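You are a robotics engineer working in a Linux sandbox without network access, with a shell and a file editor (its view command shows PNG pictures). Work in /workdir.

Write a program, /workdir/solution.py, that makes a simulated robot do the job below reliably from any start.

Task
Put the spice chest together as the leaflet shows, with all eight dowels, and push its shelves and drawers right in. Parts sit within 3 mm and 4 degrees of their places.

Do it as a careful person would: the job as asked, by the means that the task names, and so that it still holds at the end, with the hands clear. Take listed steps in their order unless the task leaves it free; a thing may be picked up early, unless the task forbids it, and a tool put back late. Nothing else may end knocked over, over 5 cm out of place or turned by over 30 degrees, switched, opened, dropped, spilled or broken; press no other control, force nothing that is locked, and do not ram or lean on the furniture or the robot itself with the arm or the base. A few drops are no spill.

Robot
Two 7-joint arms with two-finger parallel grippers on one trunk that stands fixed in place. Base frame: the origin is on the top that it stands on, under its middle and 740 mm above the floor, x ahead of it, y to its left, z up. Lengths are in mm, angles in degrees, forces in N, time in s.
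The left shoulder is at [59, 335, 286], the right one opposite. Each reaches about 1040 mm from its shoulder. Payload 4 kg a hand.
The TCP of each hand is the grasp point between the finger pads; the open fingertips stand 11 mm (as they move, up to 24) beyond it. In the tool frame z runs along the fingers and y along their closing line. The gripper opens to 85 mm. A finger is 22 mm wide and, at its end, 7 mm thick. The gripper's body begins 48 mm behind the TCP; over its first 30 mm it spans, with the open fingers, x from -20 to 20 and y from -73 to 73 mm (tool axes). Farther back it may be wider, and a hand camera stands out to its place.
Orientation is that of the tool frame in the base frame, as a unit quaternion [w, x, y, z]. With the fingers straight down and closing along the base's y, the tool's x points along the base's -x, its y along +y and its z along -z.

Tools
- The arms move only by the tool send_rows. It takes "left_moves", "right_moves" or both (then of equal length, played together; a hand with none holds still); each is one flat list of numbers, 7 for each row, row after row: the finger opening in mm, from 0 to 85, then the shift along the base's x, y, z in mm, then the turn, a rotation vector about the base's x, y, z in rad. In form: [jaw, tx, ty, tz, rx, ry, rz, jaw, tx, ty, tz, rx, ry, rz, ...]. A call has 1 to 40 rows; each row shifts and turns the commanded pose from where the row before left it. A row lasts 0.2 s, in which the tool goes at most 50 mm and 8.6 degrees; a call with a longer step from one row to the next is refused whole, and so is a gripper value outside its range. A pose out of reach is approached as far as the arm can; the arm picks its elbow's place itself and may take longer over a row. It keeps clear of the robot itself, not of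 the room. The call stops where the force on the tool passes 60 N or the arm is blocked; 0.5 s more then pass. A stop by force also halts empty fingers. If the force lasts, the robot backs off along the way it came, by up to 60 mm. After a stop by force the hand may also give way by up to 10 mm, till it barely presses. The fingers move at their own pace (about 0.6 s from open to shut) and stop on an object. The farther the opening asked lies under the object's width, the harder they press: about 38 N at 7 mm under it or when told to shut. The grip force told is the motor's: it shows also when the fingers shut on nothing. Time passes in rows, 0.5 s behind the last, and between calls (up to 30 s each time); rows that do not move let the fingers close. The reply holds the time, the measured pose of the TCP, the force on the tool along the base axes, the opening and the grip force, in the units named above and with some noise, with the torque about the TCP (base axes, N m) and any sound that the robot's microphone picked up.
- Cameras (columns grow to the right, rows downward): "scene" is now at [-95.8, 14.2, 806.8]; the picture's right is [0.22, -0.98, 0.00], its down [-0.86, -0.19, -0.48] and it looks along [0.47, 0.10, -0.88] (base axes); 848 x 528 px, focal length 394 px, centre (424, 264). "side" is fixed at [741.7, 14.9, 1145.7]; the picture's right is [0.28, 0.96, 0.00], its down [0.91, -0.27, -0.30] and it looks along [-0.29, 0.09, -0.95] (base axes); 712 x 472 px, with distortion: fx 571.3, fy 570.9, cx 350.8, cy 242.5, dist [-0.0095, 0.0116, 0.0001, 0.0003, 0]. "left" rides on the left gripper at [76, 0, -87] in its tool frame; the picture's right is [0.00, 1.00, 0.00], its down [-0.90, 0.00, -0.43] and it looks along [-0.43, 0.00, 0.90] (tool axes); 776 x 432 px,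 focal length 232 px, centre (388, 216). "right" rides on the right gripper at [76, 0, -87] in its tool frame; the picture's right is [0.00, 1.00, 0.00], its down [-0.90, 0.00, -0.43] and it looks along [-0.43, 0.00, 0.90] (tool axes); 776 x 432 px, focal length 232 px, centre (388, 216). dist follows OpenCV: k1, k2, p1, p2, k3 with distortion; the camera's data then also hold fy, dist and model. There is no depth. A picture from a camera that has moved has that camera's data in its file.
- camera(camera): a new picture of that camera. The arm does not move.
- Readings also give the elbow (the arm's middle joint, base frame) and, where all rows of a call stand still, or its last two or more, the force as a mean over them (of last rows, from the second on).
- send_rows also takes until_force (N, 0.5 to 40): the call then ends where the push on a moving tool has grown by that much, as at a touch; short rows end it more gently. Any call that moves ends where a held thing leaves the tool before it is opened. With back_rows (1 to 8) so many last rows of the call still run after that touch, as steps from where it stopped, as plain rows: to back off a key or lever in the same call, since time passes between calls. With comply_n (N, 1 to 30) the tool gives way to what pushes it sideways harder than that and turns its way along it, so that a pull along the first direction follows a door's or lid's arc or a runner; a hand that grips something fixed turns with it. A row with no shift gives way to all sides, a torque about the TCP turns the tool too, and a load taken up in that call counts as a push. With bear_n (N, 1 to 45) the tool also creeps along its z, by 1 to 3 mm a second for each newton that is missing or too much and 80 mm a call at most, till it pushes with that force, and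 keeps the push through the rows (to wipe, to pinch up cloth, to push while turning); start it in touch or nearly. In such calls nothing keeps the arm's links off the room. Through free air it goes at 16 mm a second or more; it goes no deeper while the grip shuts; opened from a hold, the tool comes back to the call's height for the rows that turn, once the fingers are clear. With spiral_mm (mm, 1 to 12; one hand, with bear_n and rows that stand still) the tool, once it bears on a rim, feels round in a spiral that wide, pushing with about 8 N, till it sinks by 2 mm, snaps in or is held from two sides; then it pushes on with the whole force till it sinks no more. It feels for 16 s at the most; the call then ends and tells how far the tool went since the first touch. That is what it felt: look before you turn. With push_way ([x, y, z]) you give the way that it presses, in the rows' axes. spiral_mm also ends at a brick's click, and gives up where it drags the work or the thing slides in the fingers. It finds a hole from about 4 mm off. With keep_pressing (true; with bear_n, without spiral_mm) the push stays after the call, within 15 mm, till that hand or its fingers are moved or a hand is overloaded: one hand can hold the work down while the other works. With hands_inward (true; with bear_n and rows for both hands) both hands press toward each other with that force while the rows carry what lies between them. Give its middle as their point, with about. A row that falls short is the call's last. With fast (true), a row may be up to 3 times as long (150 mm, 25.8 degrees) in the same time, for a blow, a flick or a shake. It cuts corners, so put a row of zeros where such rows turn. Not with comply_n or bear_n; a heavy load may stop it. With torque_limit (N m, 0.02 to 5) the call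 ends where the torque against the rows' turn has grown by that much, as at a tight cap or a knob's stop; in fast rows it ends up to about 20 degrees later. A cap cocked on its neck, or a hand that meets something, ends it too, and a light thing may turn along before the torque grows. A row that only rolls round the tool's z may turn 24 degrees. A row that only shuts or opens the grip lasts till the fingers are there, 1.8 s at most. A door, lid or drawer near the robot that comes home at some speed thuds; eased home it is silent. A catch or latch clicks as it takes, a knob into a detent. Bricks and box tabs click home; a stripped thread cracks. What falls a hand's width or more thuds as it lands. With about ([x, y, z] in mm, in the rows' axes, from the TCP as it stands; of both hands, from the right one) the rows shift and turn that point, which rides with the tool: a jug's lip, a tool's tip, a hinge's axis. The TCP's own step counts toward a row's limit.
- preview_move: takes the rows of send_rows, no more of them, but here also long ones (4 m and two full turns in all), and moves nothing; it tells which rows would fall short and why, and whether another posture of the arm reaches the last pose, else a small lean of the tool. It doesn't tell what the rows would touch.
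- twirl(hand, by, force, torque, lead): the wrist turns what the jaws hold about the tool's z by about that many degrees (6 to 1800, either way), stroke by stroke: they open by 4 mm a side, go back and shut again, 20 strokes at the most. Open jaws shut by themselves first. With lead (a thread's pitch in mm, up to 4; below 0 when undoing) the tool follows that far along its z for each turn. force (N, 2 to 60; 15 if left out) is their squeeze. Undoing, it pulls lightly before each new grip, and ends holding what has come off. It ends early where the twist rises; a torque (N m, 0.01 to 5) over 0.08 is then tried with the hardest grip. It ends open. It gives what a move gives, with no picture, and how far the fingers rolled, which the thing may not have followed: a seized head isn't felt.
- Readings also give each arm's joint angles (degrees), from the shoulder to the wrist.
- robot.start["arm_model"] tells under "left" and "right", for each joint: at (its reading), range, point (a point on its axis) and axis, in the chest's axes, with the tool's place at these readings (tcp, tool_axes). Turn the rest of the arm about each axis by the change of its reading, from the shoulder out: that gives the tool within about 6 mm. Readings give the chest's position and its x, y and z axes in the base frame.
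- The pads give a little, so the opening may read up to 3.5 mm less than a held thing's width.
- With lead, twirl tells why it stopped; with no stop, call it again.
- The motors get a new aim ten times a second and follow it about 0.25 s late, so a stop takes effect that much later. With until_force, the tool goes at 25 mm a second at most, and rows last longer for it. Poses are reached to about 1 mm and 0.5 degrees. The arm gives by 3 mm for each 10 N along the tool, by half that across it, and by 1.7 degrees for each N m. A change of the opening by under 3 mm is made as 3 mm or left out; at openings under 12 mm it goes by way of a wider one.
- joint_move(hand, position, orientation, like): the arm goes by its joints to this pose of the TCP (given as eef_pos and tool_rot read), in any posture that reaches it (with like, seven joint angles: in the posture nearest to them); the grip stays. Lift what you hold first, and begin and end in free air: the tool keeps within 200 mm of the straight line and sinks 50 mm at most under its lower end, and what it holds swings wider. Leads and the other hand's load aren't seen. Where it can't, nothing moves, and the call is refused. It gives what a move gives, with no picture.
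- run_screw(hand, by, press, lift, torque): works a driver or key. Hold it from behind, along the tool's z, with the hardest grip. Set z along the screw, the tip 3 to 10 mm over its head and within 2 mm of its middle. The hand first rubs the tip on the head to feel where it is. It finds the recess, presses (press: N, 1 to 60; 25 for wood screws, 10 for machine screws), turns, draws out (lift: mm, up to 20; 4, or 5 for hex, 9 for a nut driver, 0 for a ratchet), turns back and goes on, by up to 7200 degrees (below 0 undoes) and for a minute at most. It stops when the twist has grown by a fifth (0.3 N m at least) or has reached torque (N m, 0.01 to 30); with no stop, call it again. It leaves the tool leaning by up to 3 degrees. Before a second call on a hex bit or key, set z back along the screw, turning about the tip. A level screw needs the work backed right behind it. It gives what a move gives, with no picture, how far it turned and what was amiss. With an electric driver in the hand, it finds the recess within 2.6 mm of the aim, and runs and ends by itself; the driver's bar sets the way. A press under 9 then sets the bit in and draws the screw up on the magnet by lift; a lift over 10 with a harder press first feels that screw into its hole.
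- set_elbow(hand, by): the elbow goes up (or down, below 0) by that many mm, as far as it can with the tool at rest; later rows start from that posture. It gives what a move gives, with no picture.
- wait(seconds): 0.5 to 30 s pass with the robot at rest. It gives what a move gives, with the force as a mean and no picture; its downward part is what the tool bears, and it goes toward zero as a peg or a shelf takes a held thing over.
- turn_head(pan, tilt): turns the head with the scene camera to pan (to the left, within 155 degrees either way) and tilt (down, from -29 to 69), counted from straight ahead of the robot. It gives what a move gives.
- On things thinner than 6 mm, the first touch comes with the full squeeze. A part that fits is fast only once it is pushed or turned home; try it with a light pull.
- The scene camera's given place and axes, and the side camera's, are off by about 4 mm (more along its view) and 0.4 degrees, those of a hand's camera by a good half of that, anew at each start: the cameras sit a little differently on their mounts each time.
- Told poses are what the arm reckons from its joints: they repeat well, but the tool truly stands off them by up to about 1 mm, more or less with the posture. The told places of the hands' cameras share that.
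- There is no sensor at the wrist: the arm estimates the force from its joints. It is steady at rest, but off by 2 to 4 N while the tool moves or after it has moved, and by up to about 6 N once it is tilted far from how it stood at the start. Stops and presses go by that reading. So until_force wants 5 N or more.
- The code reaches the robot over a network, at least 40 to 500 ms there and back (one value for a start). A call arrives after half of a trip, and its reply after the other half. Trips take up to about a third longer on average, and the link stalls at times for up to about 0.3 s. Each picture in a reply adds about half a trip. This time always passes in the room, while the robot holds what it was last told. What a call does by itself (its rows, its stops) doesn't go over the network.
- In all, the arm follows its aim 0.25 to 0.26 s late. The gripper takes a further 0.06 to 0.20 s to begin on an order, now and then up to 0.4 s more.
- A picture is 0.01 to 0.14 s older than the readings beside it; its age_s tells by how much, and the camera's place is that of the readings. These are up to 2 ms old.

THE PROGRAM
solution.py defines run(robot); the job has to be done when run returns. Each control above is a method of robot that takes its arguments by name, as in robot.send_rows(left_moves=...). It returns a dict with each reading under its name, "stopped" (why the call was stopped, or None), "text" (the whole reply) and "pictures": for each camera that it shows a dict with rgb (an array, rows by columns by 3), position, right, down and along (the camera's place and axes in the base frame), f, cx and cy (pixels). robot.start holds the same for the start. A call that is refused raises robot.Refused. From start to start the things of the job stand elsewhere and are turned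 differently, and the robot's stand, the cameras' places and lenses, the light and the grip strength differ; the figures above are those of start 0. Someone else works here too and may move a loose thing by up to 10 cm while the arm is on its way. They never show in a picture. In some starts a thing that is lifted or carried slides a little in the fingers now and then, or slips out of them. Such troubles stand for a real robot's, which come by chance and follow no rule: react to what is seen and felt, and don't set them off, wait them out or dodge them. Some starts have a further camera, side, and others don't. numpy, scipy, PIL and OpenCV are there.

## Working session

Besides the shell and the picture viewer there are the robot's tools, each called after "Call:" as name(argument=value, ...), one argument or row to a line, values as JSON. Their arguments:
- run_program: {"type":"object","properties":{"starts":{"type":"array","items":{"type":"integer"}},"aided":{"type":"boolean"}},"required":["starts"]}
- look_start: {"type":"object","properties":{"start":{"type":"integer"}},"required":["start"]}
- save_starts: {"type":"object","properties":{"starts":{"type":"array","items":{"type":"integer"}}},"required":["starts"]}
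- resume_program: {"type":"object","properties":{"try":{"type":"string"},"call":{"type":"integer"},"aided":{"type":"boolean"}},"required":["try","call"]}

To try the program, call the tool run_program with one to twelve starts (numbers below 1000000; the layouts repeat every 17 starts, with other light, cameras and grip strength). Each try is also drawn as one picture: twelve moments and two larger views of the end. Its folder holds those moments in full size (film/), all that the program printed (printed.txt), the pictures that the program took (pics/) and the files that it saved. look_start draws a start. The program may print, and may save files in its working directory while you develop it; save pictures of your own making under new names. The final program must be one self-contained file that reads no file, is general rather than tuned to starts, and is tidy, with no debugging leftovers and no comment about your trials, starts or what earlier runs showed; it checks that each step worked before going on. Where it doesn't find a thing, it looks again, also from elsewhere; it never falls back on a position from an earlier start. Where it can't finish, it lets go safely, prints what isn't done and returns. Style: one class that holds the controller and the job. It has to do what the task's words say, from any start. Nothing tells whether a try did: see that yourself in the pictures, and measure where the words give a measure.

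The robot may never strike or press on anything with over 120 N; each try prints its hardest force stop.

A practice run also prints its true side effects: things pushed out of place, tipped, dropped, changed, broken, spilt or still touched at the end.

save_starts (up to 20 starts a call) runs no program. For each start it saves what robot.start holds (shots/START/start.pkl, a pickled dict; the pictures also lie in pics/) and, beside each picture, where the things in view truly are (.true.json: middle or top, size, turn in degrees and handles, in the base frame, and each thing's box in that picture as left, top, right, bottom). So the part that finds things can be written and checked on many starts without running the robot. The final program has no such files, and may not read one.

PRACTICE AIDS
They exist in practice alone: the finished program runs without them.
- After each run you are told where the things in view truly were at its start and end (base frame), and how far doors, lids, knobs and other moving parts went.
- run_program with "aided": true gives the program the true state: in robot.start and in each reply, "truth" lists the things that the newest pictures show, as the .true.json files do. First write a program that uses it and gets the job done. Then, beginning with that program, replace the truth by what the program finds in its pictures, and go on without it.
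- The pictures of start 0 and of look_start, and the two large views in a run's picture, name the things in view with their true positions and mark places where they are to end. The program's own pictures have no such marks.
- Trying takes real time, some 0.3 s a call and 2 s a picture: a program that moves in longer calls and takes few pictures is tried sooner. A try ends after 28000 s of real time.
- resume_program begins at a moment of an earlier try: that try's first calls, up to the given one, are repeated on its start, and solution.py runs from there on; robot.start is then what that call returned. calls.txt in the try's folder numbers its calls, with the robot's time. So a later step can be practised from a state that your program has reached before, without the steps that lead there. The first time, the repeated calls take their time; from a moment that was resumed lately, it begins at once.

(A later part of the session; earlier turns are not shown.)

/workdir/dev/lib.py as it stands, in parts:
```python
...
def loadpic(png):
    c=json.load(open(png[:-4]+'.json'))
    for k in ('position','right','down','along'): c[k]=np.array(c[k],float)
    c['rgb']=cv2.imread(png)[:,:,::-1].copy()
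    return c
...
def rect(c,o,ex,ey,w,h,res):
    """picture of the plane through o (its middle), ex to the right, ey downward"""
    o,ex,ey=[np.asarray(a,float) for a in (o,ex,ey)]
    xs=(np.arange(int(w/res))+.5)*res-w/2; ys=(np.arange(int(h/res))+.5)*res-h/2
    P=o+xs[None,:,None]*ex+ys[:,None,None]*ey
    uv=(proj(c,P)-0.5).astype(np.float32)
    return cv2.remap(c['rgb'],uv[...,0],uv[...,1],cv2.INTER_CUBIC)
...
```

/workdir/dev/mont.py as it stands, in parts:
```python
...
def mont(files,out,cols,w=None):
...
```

```bash
cd /workdir; cat dev/cal0.py; cat dev/mont.py; cat dev/out.sh; cat shots/0/pics/000_scene.true.json | head -150
```

```text
from lib import *
from scipy.optimize import least_squares
np.set_printoptions(precision=2,suppress=True,linewidth=200)
def rz(a): return Rot.from_euler('z',a,degrees=True).as_matrix()
def sample(img,uv):
    uv=(uv+OFF).astype(np.float32); return cv2.remap(img,uv[...,0],uv[...,1],cv2.INTER_CUBIC,borderMode=cv2.BORDER_REPLICATE)
OFF=-0.5
def model(g):
    P=[];N=[];K=[]
    for a,b,n in (((-86,-65),(86,-65),(0,-1)),((-86,65),(86,65),(0,1)),((-86,-65),(-86,65),(-1,0)),((86,-65),(86,65),(1,0))):
        for t in np.linspace(.05,.95,24):
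            P.append([a[0]+(b[0]-a[0])*t,a[1]+(b[1]-a[1])*t,26]);N.append([*n,0]);K.append(0)
    for x in(-g[0],g[0]):
        for y in (g[1],g[2]):
            for t in np.linspace(0,2*np.pi,16,endpoint=False):
                P.append([x+g[3]*np.cos(t),y+g[3]*np.sin(t),g[4]]);N.append([-np.cos(t),-np.sin(t),0]);K.append(1)
    return np.array(P,float),np.array(N,float),np.array(K)
def cam(c,k):
    A=np.stack([c['right'],c['down'],c['along']],1); A=Rot.from_matrix(A).as_matrix()
    B=A@Rot.from_rotvec(np.radians(k[3:6])).as_matrix()
    return dict(c,position=c['position']+A@k[:3],right=B[:,0],down=B[:,1],along=B[:,2])
pics=[loadpic(f) for f in sorted(glob.glob('../runs/008_start1/pics/0*_left.png'))[1:]]
for c in pics:
    f=c['rgb'].astype(np.float32); c['key']=f[...,0]-.3*f[...,2]
    c['dark']=cv2.dilate(cv2.morphologyEx((f.max(2)<75).astype(np.uint8),cv2.MORPH_OPEN,np.ones((9,9))),np.ones((13,13)))
g0=np.array([70,27,-35,4.2,25.])
def run(pics,geo=False,k0=None):
    x=np.r_[413,121,66,np.zeros(6) if k0 is None else k0,g0,0.]
    for it,S in enumerate((8,4,2,2)):
        obs=[]
        P,N,K=model(x[9:14]); R=rz(x[2]); W=P@R.T+[x[0],x[1],0]; Nw=N@R.T; T=np.cross(Nw,[0,0,1])
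        for c in pics:
            cc=cam(c,x[3:9]); uv=proj(cc,W); t=proj(cc,W+T*.1)-uv; t/=np.linalg.norm(t,axis=1)[:,None]; n=t[:,::-1]*[1,-1]
            n*=np.sign(((proj(cc,W+Nw*.1)-uv)*n).sum(1))[:,None]
            s=np.arange(-S-1,S+1.01,.25)
            pr=sample(c['key'],uv[:,None]+n[:,None]*s[None,:,None])
            gr=pr[:,:-6]-pr[:,6:]; ss=s[3:-3]; j=np.clip(gr.argmax(1),1,len(ss)-2); i=np.arange(len(j))
            a,b,d=gr[i,j-1],gr[i,j],gr[i,j+1]; off=ss[j]+.25*np.clip(.5*(a-d)/np.minimum(a-2*b+d,-1e-6),-1,1)
            ok=(b>15)&(uv>4).all(1)&(uv<[772,428]).all(1)&((it>0)|(K==0)); ui=np.clip(uv.astype(int),0,[775,431]); ok&=c['dark'][ui[:,1],ui[:,0]]==0
            obs.append((ok,uv+n*off[:,None],n))
        def res(x,split=False):
            P,N,K=model(x[9:14]); W=P@rz(x[2]).T+[x[0],x[1],0]
            r=[(((proj(cam(c,x[3:9]),W)-m)*n).sum(1)+x[14]*(K==0))[ok]/.2 for c,(ok,m,n) in zip(pics,obs)]
            if split: return r
            return np.concatenate(r+[(x[3:9]-(0 if k0 is None else k0))/(np.array([1.5,1.5,1.5,.15,.15,.15]) if k0 is None else 1e-4),(x[9:14]-g0)/(3 if geo else np.array([1e-3,1e-3,1e-3,1,1e-3])),[x[14]/.3]])
        x=least_squares(res,x,loss='soft_l1').x
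    return x,[np.median(np.abs(r))*.2 for r in res(x,True)]
for OFF in (-.5,0):
    x,r=run(pics,True); print(OFF,x,np.array(r))
    for c in pics: print('   ',run([c],False,x[3:9])[0][[0,1,2,12,14]])
import sys,cv2,numpy as np
def mont(files,out,cols,w=None):
    ims=[cv2.imread(f) if isinstance(f,str) else f for f in files]
    ims=[i for i in ims if i is not None]
    if w: ims=[cv2.resize(i,(w,int(i.shape[0]*w/i.shape[1])),interpolation=cv2.INTER_AREA if w<i.shape[1] else cv2.INTER_CUBIC) for i in ims]
    H=max(i.shape[0] for i in ims);W=max(i.shape[1] for i in ims)
    rows=(len(ims)+cols-1)//cols
    M=np.zeros((rows*H,cols*W,3),np.uint8)
    for k,i in enumerate(ims):
        M[k//cols*H:k//cols*H+i.shape[0],k%cols*W:k%cols*W+i.shape[1]]=i
    cv2.imwrite(out,M)
if __name__=='__main__':
    mont(sys.argv[4:],sys.argv[1],int(sys.argv[2]),int(sys.argv[3]) or None)
#!/bin/bash
cd /workdir; date; d=$(ls -d runs/* | tail -1); echo $d; cut -c1-${1:-260} $d/printed.txt
{"time_s": 0.0, "things": [{"name": "chest plinth", "centre": [436.0, 34.0, 13.0], "size": [172.0, 130.0, 26.0], "yaw": 133.0, "tilt": 0, "foot_top_z": [0.0, 26.0], "box": [413, 200, 503, 273]}, {"name": "chest side", "centre": [113.0, 129.0, 82.0], "size": [16.0, 120.0, 148.0], "yaw": 21.0, "tilt": 0, "foot_top_z": [8.0, 156.0], "box": [345, 322, 415, 361]}, {"name": "chest side", "centre": [180.0, 154.0, 82.0], "size": [16.0, 120.0, 148.0], "yaw": -159.0, "tilt": 180, "foot_top_z": [8.0, 156.0], "box": [343, 286, 410, 327]}, {"name": "chest back", "centre": [65.0, -83.0, 82.0], "size": [133.0, 6.0, 147.0], "yaw": 41.0, "tilt": 3, "foot_top_z": [8.0, 155.0], "box": [468, 350, 520, 432]}, {"name": "chest shelf", "centre": [143.0, -174.0, 62.0], "size": [133.0, 108.0, 8.0], "yaw": 41.0, "tilt": 90, "foot_top_z":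 [8.0, 116.0], "box": [516, 326, 574, 401]}, {"name": "chest shelf", "centre": [105.0, -130.0, 62.0], "size": [133.0, 108.0, 8.0], "yaw": 41.0, "tilt": 90, "foot_top_z": [8.0, 116.0], "box": [492, 340, 547, 417]}, {"name": "fluted dowel", "centre": [268.0, -116.0, 26.0], "size": [8.0, 8.0, 35.0], "yaw": 55.0, "tilt": 0, "foot_top_z": [8.0, 43.0], "box": [511, 303, 517, 311]}, {"name": "fluted dowel", "centre": [289.0, -87.0, 26.0], "size": [8.0, 8.0, 35.0], "yaw": 55.0, "tilt": 0, "foot_top_z": [8.0, 43.0]}, {"name": "fluted dowel", "centre": [309.0, -58.0, 26.0], "size": [8.0, 8.0, 35.0], "yaw": 55.0, "tilt": 0, "foot_top_z": [8.0, 43.0]}, {"name": "fluted dowel", "centre": [330.0, -28.0, 26.0], "size": [8.0, 8.0, 35.0], "yaw": 55.0, "tilt": 0, "foot_top_z": [8.0, 43.0]}, {"name": "fluted dowel", "centre": [232.0, -91.0, 26.0], "size": [8.0, 8.0, 35.0], "yaw": 55.0, "tilt": 0, "foot_top_z": [8.0, 43.0]}, {"name": "fluted dowel", "centre": [253.0, -61.0, 26.0], "size": [8.0, 8.0, 35.0], "yaw": 55.0, "tilt": 0, "foot_top_z": [8.0, 43.0]}, {"name": "fluted dowel", "centre": [274.0, -32.0, 26.0], "size": [8.0, 8.0, 35.0], "yaw": 55.0, "tilt": 0, "foot_top_z": [8.0, 43.0]}, {"name": "fluted dowel", "centre": [294.0, -3.0, 26.0], "size": [8.0, 8.0, 35.0], "yaw": 55.0, "tilt": 0, "foot_top_z": [8.0, 43.0]}, {"name": "chest top", "centre": [625.0, 491.0, 27.0], "size": [172.0, 130.0, 54.0], "yaw": -135.0, "tilt": 0, "foot_top_z": [0.0, 54.0], "box": [272, 121, 343, 182]}, {"name": "spice drawer", "centre": [707.0, 328.0, 21.0], "size": [122.0, 125.0, 43.0], "yaw": 95.0, "tilt": 0, "foot_top_z": [0.0, 43.0], "box": [344, 119, 396, 159]}]}
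```

View /workdir/start0/pics/000_scene.png

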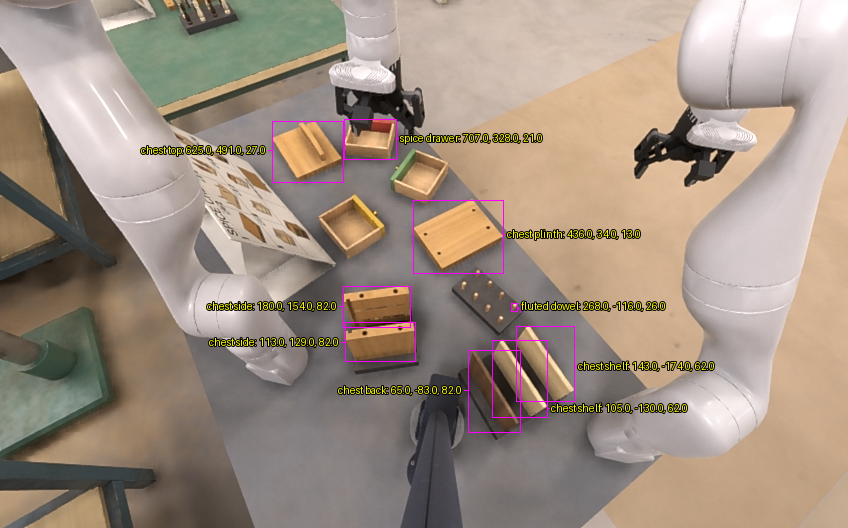

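```bash
cd /workdir; python3 dev/mont.py /tmp/m.png 3 640 shots/{0,1,2,3,4,5,6,7,8}/pics/000_scene.png; python3 dev/mont.py /tmp/m2.png 3 640 shots/{9,10,11,12,13,14,15,16}/pics/000_scene.png; ls runs/003_start1/pics | head -80; ls shots/*/pics/*side.png
```

```text
000_left.json
000_left.png
000_right.json
000_right.png
000_scene.json
000_scene.png
000_side.json
000_side.png
004_left.json
004_left.png
009_left.json
009_left.png
014_left.json
014_left.png
019_left.json
019_left.png
024_left.json
024_left.png
029_left.json
029_left.png
035_right.json
035_right.png
040_right.json
040_right.png
044_right.json
044_right.png
049_right.json
049_right.png
054_right.json
054_right.png
058_right.json
058_right.png
063_right.json
063_right.png
067_right.json
067_right.png
069_right.json
069_right.png
071_right.json
071_right.png
073_right.json
073_right.png
076_right.json
076_right.png
078_right.json
078_right.png
shots/0/pics/000_side.png
shots/1/pics/000_side.png
shots/10/pics/000_side.png
shots/11/pics/000_side.png
shots/12/pics/000_side.png
shots/13/pics/000_side.png
shots/14/pics/000_side.png
shots/15/pics/000_side.png
shots/16/pics/000_side.png
shots/2/pics/000_side.png
shots/3/pics/000_side.png
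shots/4/pics/000_side.png
shots/5/pics/000_side.png
shots/6/pics/000_side.png
shots/7/pics/000_side.png
shots/8/pics/000_side.png
shots/9/pics/000_side.png
```

View /tmp/m.png

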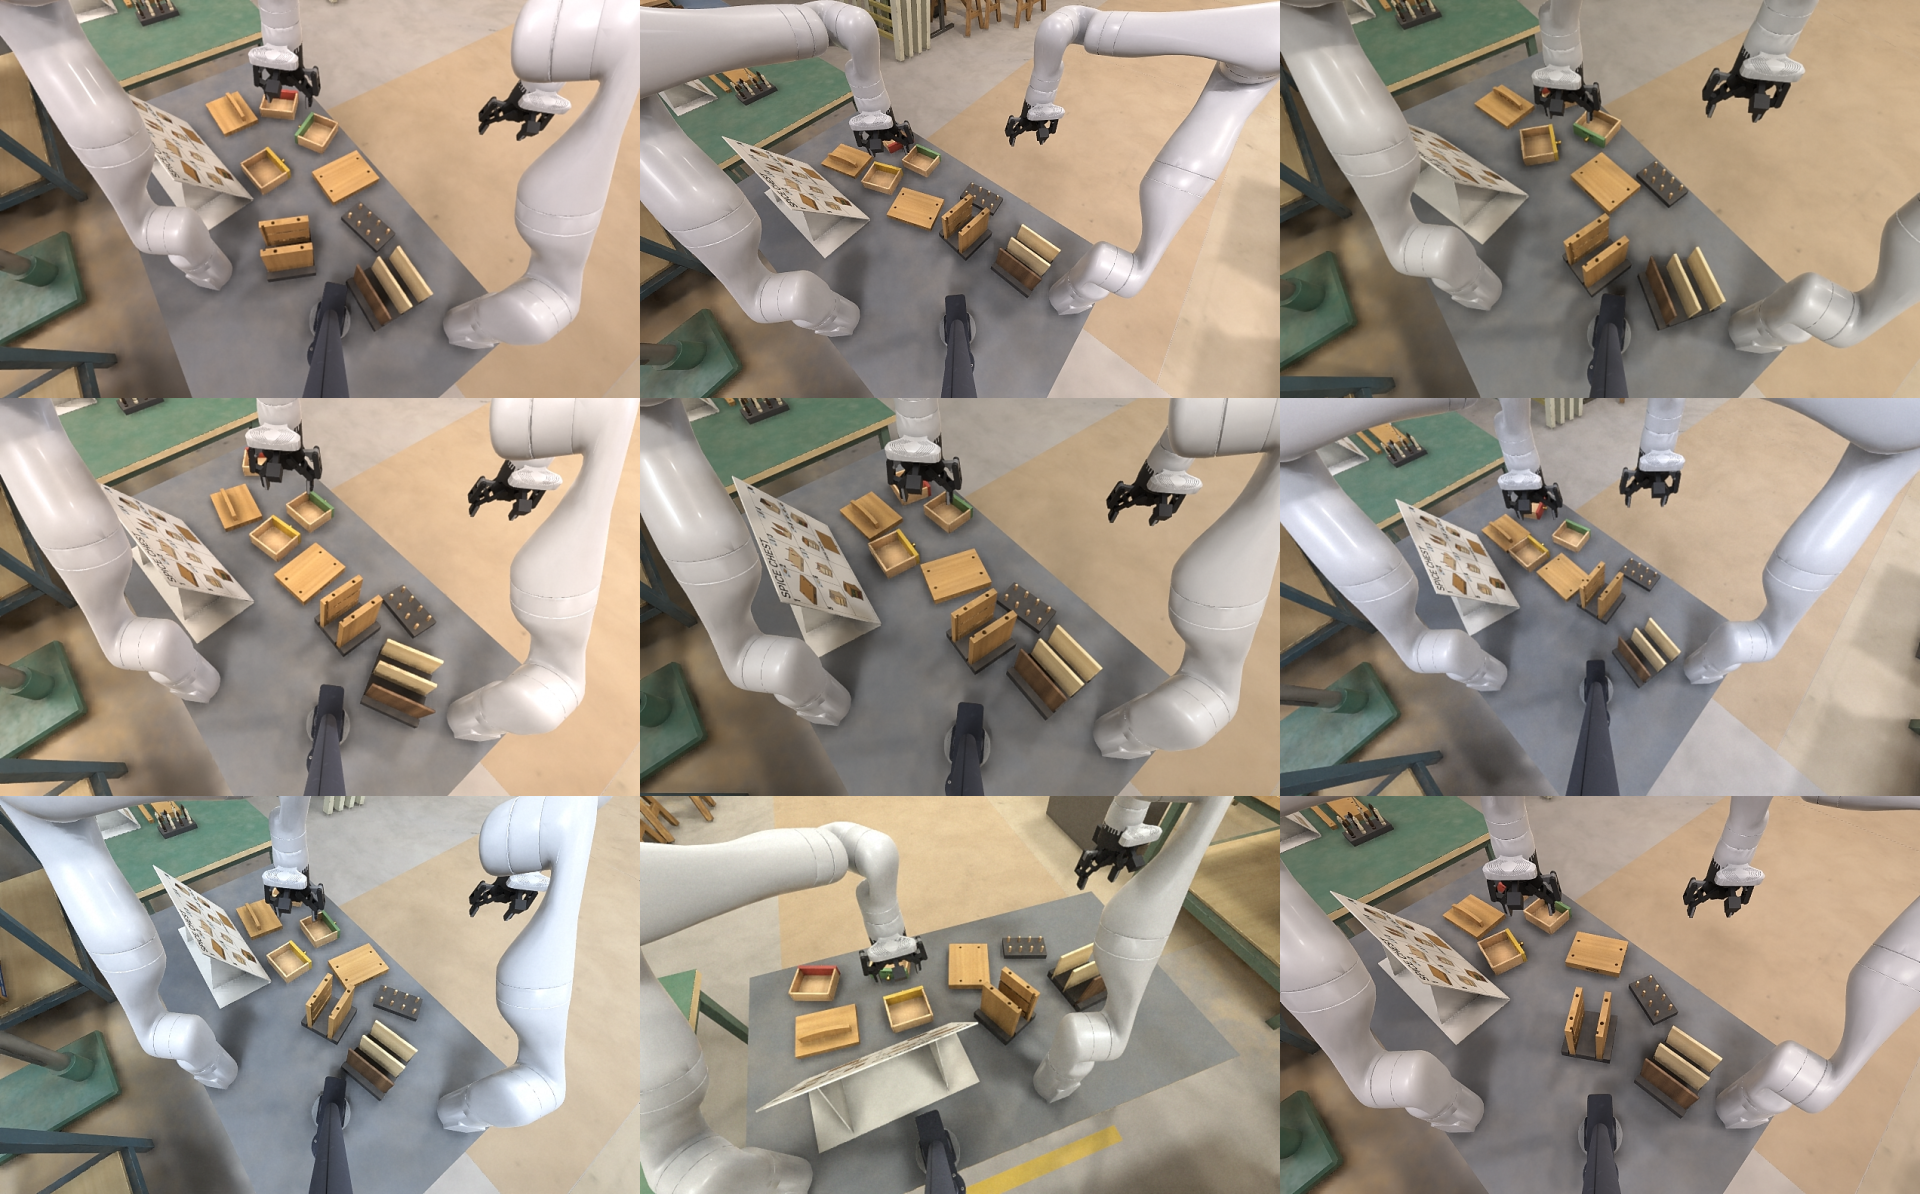

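```bash
cd /workdir; cat > /tmp/a.py <<'E'
import sys; sys.path.insert(0,'dev')
from lib import *; from mont import mont
ims=[]
for s in range(17):
    c=loadpic(f'shots/{s}/pics/000_side.png')
    im=rect(c,[450,100,0],[0,-1,0],[-1,0,0],1700,1200,3.4)
    im=np.ascontiguousarray(im[:,:,::-1]); cv2.putText(im,str(s),(5,20),0,.7,(0,0,255),2)
    for p in ((60,330),(60,-330),(0,0)):
        cv2.circle(im,(int((850-(p[1]-100))/3.4),int((600-(p[0]-450))/3.4)),12,(0,0,255),1)
    ims.append(im)
mont(ims[:12],'/tmp/m.png',4); mont(ims[12:],'/tmp/m2.png',4)
E
python3 /tmp/a.py; python3 dev/mont.py /tmp/m3.png 2 900 runs/003_start1/pics/014_left.png shots/0/pics/000_side.png shots/7/pics/000_side.png shots/3/pics/000_left.png
```

```text
(no output)
```

View /tmp/m.png

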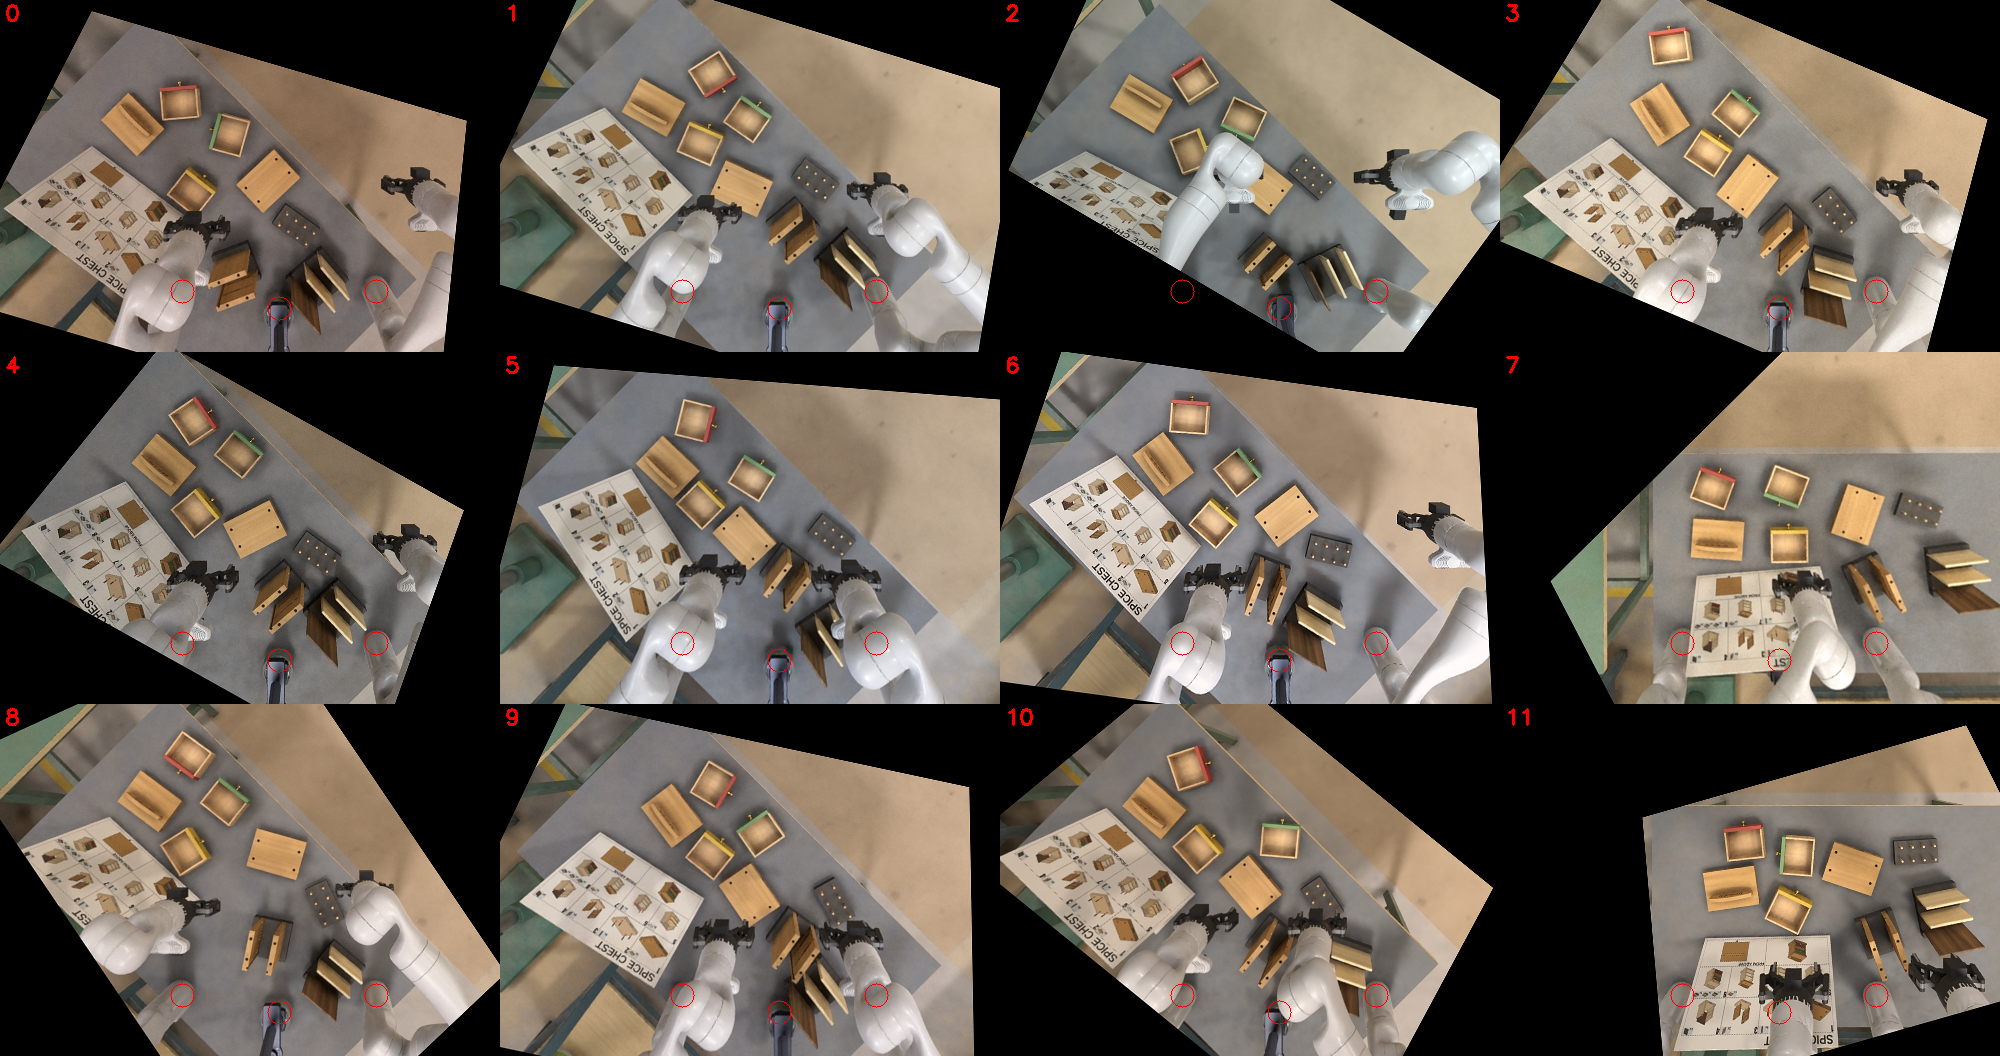

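View /tmp/m3.png

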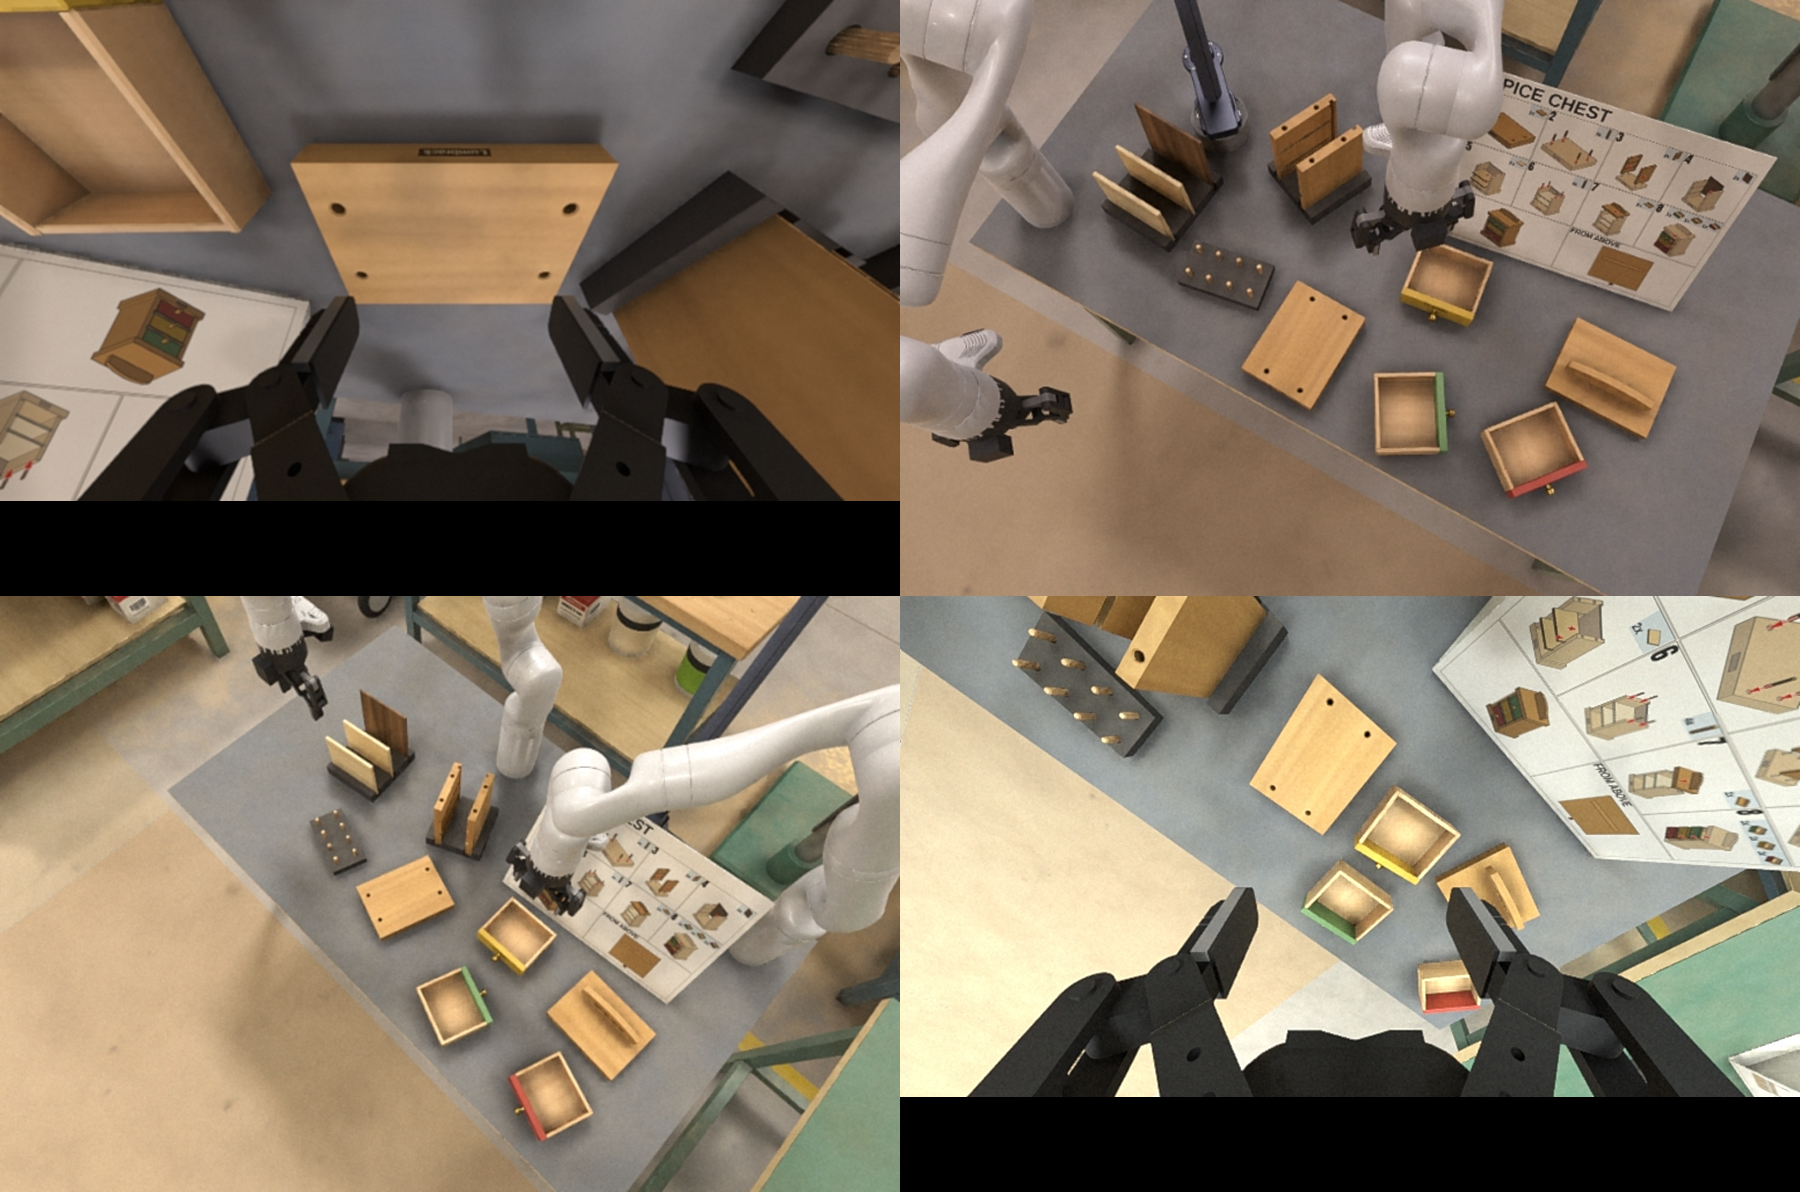

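```bash
cd /workdir; cat > /tmp/a.py <<'E'
import sys; sys.path.insert(0,'dev')
from lib import *; from mont import mont
ims=[]
for s in range(17):
  for cam in ('left','side'):
    c=loadpic(f'shots/{s}/pics/000_{cam}.png'); f=cv2.GaussianBlur(c['rgb'],(0,0),.7).astype(np.float32)+1
    L=np.log(f); white=(f.min(2)>130)&(np.ptp(L,axis=2)<.22)
    g=((L[...,1]-L[...,0])>.0)&((L[...,1]-L[...,2])>.1)&(f.max(2)<130)
    r=((L[...,0]-L[...,1])>.55)&(f.max(2)<170)&(np.abs(L[...,1]-L[...,2])<.35)
    b=lambda m,s:cv2.GaussianBlur(m.astype(np.float32),(0,0),s)
    sc=b(g,7)*b(r,7)*b(white,25)**2
    v,u=np.unravel_index(sc.argmax(),sc.shape); w=45 if cam=='left' else 28
    im=cv2.resize(cv2.getRectSubPix(c['rgb'],(2*w,2*w),(float(u),float(v))),(240,240),interpolation=cv2.INTER_CUBIC)
    im=np.ascontiguousarray(np.clip(im[:,:,::-1]*1.3,0,255).astype(np.uint8)); cv2.putText(im,f'{s}{cam[0]}',(5,20),0,.7,(0,0,255),2); ims.append(im)
mont(ims,'/tmp/m.png',8)
E
python3 /tmp/a.py
```

```text
(no output)
```

View /tmp/m.png

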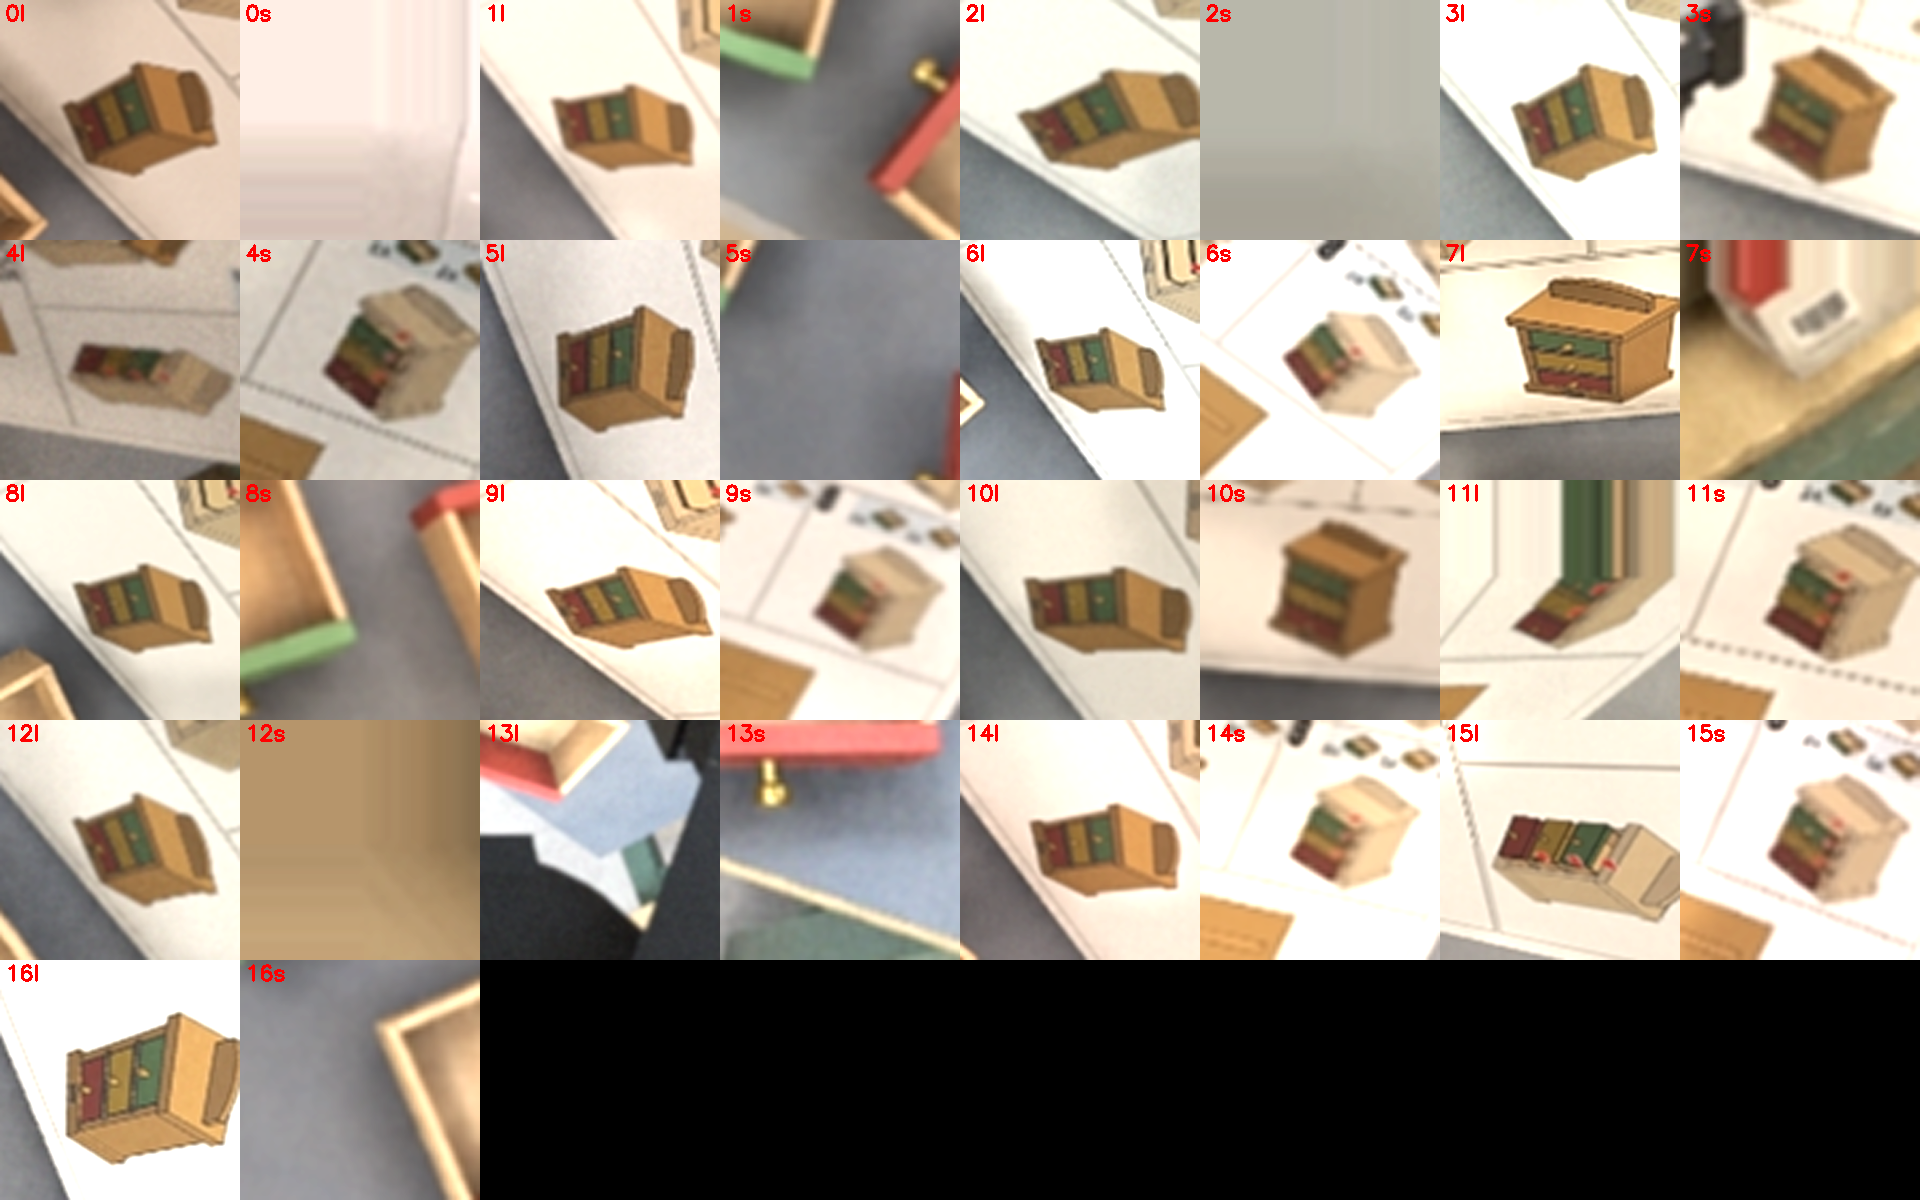

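```bash
cd /workdir; cat > /tmp/a.py <<'E'
import sys; sys.path.insert(0,'dev')
from lib import *; from kin import Arm
np.set_printoptions(precision=3,suppress=True,linewidth=200)
for s in range(17):
    st=pickle.load(open(f'shots/{s}/start.pkl','rb'))
    print(s,st['left_eef_pos'],st['right_eef_pos'],st['left_joint angles'],st['right_joint angles'],st['head pan, tilt'],st['chest position'])
    if s in(0,5):
        for h in('left','right'):
            a=Arm(st['arm_model'][h],np.array(st['chest position'])); p,R,pts,J=a.fk(np.zeros(7)); print(h,p,'\n',R,'\n',np.c_[pts,J[3:].T])
print(st.keys()); print({k:(v if k!='rgb' else v.shape) for k,v in st['pictures']['left'].items()})
E
python3 /tmp/a.py
```

```text
0 [417.6, 191.9, 315.4] [498.9, -335.3, 244.3] [-10.1, 14.4, -39.5, 91.9, 9.3, 77.1, 149.3] [42.0, 32.2, 67.8, 94.0, -30.7, 74.9, -148.9] [12.5, 61.3] [-0.0, 0.3, 285.8]
left [  60.325  328.893 1330.433] 
 [[-1.  0.  0.]
 [-0. -1.  0.]
 [ 0.  0.  1.]] 
 [[  60.     330.3    157.5      0.       0.      -1.   ]
 [  60.039  335.676  285.8      0.       1.       0.   ]
 [  60.019  342.08   496.158    0.       0.       1.   ]
 [  60.107  335.658  706.628   -0.       1.      -0.   ]
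 [  60.18   329.322  914.949    0.       0.       1.   ]
 [  60.258  329.091 1020.933   -0.       1.      -0.   ]
 [  60.282  328.918 1188.333    0.       0.       1.   ]]
right [  59.948 -328.579 1330.382] 
 [[-1.  0. -0.]
 [-0. -1. -0.]
 [-0. -0.  1.]] 
 [[  60.    -329.7    157.5      0.       0.       1.   ]
 [  60.003 -335.081  285.8      0.       1.       0.   ]
 [  59.973 -341.45   496.23     0.      -0.      -1.   ]
 [  59.963 -335.134  706.571   -0.       1.       0.   ]
 [  59.915 -328.766  914.992    0.       0.      -1.   ]
 [  59.984 -328.593 1020.882   -0.       1.       0.   ]
 [  59.927 -328.472 1188.282    0.       0.      -1.   ]]
1 [433.7, 153.3, 293.7] [478.3, -258.7, 254.4] [-2.4, 19.4, -38.0, 90.0, 12.2, 74.8, 142.8] [-34.7, 38.6, -76.0, 92.6, 38.0, 79.2, 134.1] [-4.9, 56.7] [-0.0, -0.0, 285.9]
2 [431.8, 157.9, 272.7] [416.6, -193.3, 344.8] [-2.5, 19.8, -37.2, 93.4, 12.5, 71.1, 142.9] [-25.5, 19.4, -63.9, 87.4, 17.2, 84.0, 141.0] [8.6, 59.8] [-0.1, 0.1, 285.8]
3 [435.5, 146.2, 327.8] [498.8, -335.0, 244.4] [-3.2, 19.5, -41.3, 84.0, 12.9, 81.3, 141.6] [42.5, 32.8, 69.2, 94.1, -31.6, 75.4, -148.0] [7.3, 61.0] [-0.1, -0.0, 285.7]
4 [439.9, 132.6, 318.0] [499.3, -335.2, 244.4] [0.8, 20.7, -38.3, 83.8, 12.8, 80.0, 140.6] [38.2, 28.8, 59.6, 93.9, -25.9, 72.3, -153.7] [6.0, 59.0] [0.0, -0.0, 285.9]
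5 [434.7, 150.5, 311.9] [435.3, -147.2, 349.4] [0.4, 18.3, -34.6, 87.0, 10.5, 77.9, 144.2] [0.9, 17.7, -34.9, 80.9, 10.1, 84.5, 144.5] [-1.8, 61.6] [0.0, -0.0, 285.8]
left [  60.193  328.614 1330.425] 
 [[-1. -0.  0.]
 [ 0. -1.  0.]
 [ 0.  0.  1.]] 
 [[  60.     330.     157.5      0.       0.      -1.   ]
 [  59.963  335.4    285.8     -0.       1.       0.   ]
 [  60.056  341.751  496.205    0.       0.       1.   ]
 [  60.07   335.336  706.641    0.       1.      -0.   ]
 [  60.107  328.979  915.017    0.       0.       1.   ]
 [  60.147  328.825 1020.925    0.       1.      -0.   ]
 [  60.146  328.628 1188.425    0.       0.       1.   ]]
right [  60.179 -328.764 1330.462] 
 [[-1. -0.  0.]
 [ 0. -1. -0.]
 [ 0. -0.  1.]] 
 [[  60.    -330.     157.5      0.       0.       1.   ]
 [  60.012 -335.401  285.8      0.       1.       0.   ]
 [  59.986 -341.735  496.208   -0.       0.      -1.   ]
 [  60.016 -335.379  706.628    0.       1.       0.   ]
 [  60.13  -329.039  915.054   -0.       0.      -1.   ]
 [  60.122 -328.863 1020.962   -0.       1.       0.   ]
 [  60.155 -328.717 1188.362   -0.       0.      -1.   ]]
6 [429.6, 162.7, 290.7] [558.6, -361.5, 250.2] [-3.4, 18.3, -37.3, 91.8, 11.5, 73.8, 144.4] [31.5, 39.3, 65.1, 80.9, -35.5, 82.0, -146.8] [9.7, 60.0] [-0.0, -0.2, 285.7]
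7 [374.8, -29.4, 224.6] [427.1, -580.2, 310.7] [46.4, 27.0, -3.3, 86.8, 1.7, 66.3, 129.9] [-17.2, 19.4, 24.7, 83.5, -8.1, 78.8, -137.7] [-19.8, 56.8] [-0.2, -0.0, 285.7]
8 [434.2, 151.0, 301.9] [469.8, -274.3, 255.1] [-1.6, 19.2, -37.3, 88.5, 11.8, 76.3, 143.0] [-38.7, 39.8, -80.3, 94.5, 39.8, 80.3, 133.3] [-0.5, 59.3] [-0.1, 0.2, 285.8]
9 [434.3, 150.5, 270.3] [433.1, -156.5, 272.5] [-3.0, 21.2, -39.6, 92.7, 14.1, 71.2, 140.6] [-1.7, 19.8, -36.3, 93.2, 12.3, 71.0, 143.1] [0.9, 60.7] [-0.0, -0.1, 285.7]
10 [443.0, 125.2, 252.6] [434.3, -151.4, 261.6] [4.2, 23.7, -34.3, 91.5, 14.0, 69.0, 138.8] [-0.5, 20.8, -35.6, 94.0, 12.8, 69.4, 142.0] [-3.0, 59.9] [-0.2, 0.1, 286.0]
11 [369.6, -70.0, 354.9] [372.4, -395.8, 325.5] [53.8, 27.0, 3.1, 62.3, -1.4, 90.7, 129.0] [103.7, -42.4, 66.6, 102.8, 38.5, 95.6, 140.3] [-20.6, 56.2] [-0.1, 0.0, 285.7]
12 [483.0, 249.4, 255.6] [413.0, -202.4, 343.5] [-31.3, 36.0, -70.3, 91.2, 34.6, 77.4, 136.7] [-13.7, 12.5, -41.7, 89.0, 8.4, 81.7, 151.4] [8.3, 61.1] [0.1, -0.1, 285.7]
13 [442.8, 124.4, 300.1] [457.5, -294.2, 333.4] [3.0, 21.9, -36.7, 85.1, 13.2, 77.3, 139.4] [-43.5, 31.0, -79.9, 86.1, 30.5, 88.1, 144.1] [7.0, 60.3] [-0.2, -0.1, 285.7]
14 [444.1, 119.2, 287.9] [427.1, -170.6, 344.0] [2.2, 23.5, -39.1, 86.1, 15.0, 75.8, 137.3] [-15.5, 19.5, -54.6, 84.6, 15.9, 84.0, 140.8] [13.7, 58.5] [0.0, 0.1, 285.9]
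15 [477.2, 260.5, 255.6] [488.5, -237.6, 326.2] [-27.8, 28.2, -56.1, 92.8, 24.4, 72.1, 147.2] [-26.4, 29.9, -64.3, 80.2, 26.7, 86.2, 143.6] [7.3, 59.5] [-0.1, 0.1, 285.8]
16 [430.5, 160.9, 268.0] [420.5, -185.6, 269.5] [-3.1, 19.7, -37.3, 94.5, 12.6, 70.0, 143.1] [-14.4, 19.5, -48.3, 97.2, 15.3, 70.2, 142.5] [2.6, 55.4] [0.0, 0.1, 285.8]
dict_keys(['stopped', 'text', 'clock', 'left_eef_pos', 'left_tool_rot', 'left_wrist_force', 'left_ft_torque', 'left_opening', 'left_finger_force', 'left_joint angles', 'left_elbow', 'right_eef_pos', 'right_tool_rot', 'right_wrist_force', 'right_ft_torque', 'right_opening', 'right_finger_force', 'right_joint angles', 'right_elbow', 'chest position', 'chest axes', 'head pan, tilt', 'pictures', 'arm_model'])
{'position': array([353.3, 160.7, 355.2]), 'right': array([ 0.,  1., -0.]), 'down': array([ 0.903, -0.   ,  0.43 ]), 'along': array([ 0.43 , -0.   , -0.903]), 'f': 231.6, 'cx': 388.0, 'cy': 216.0, 'age_s': 0.126, 'rgb': (432, 776, 3)}
```

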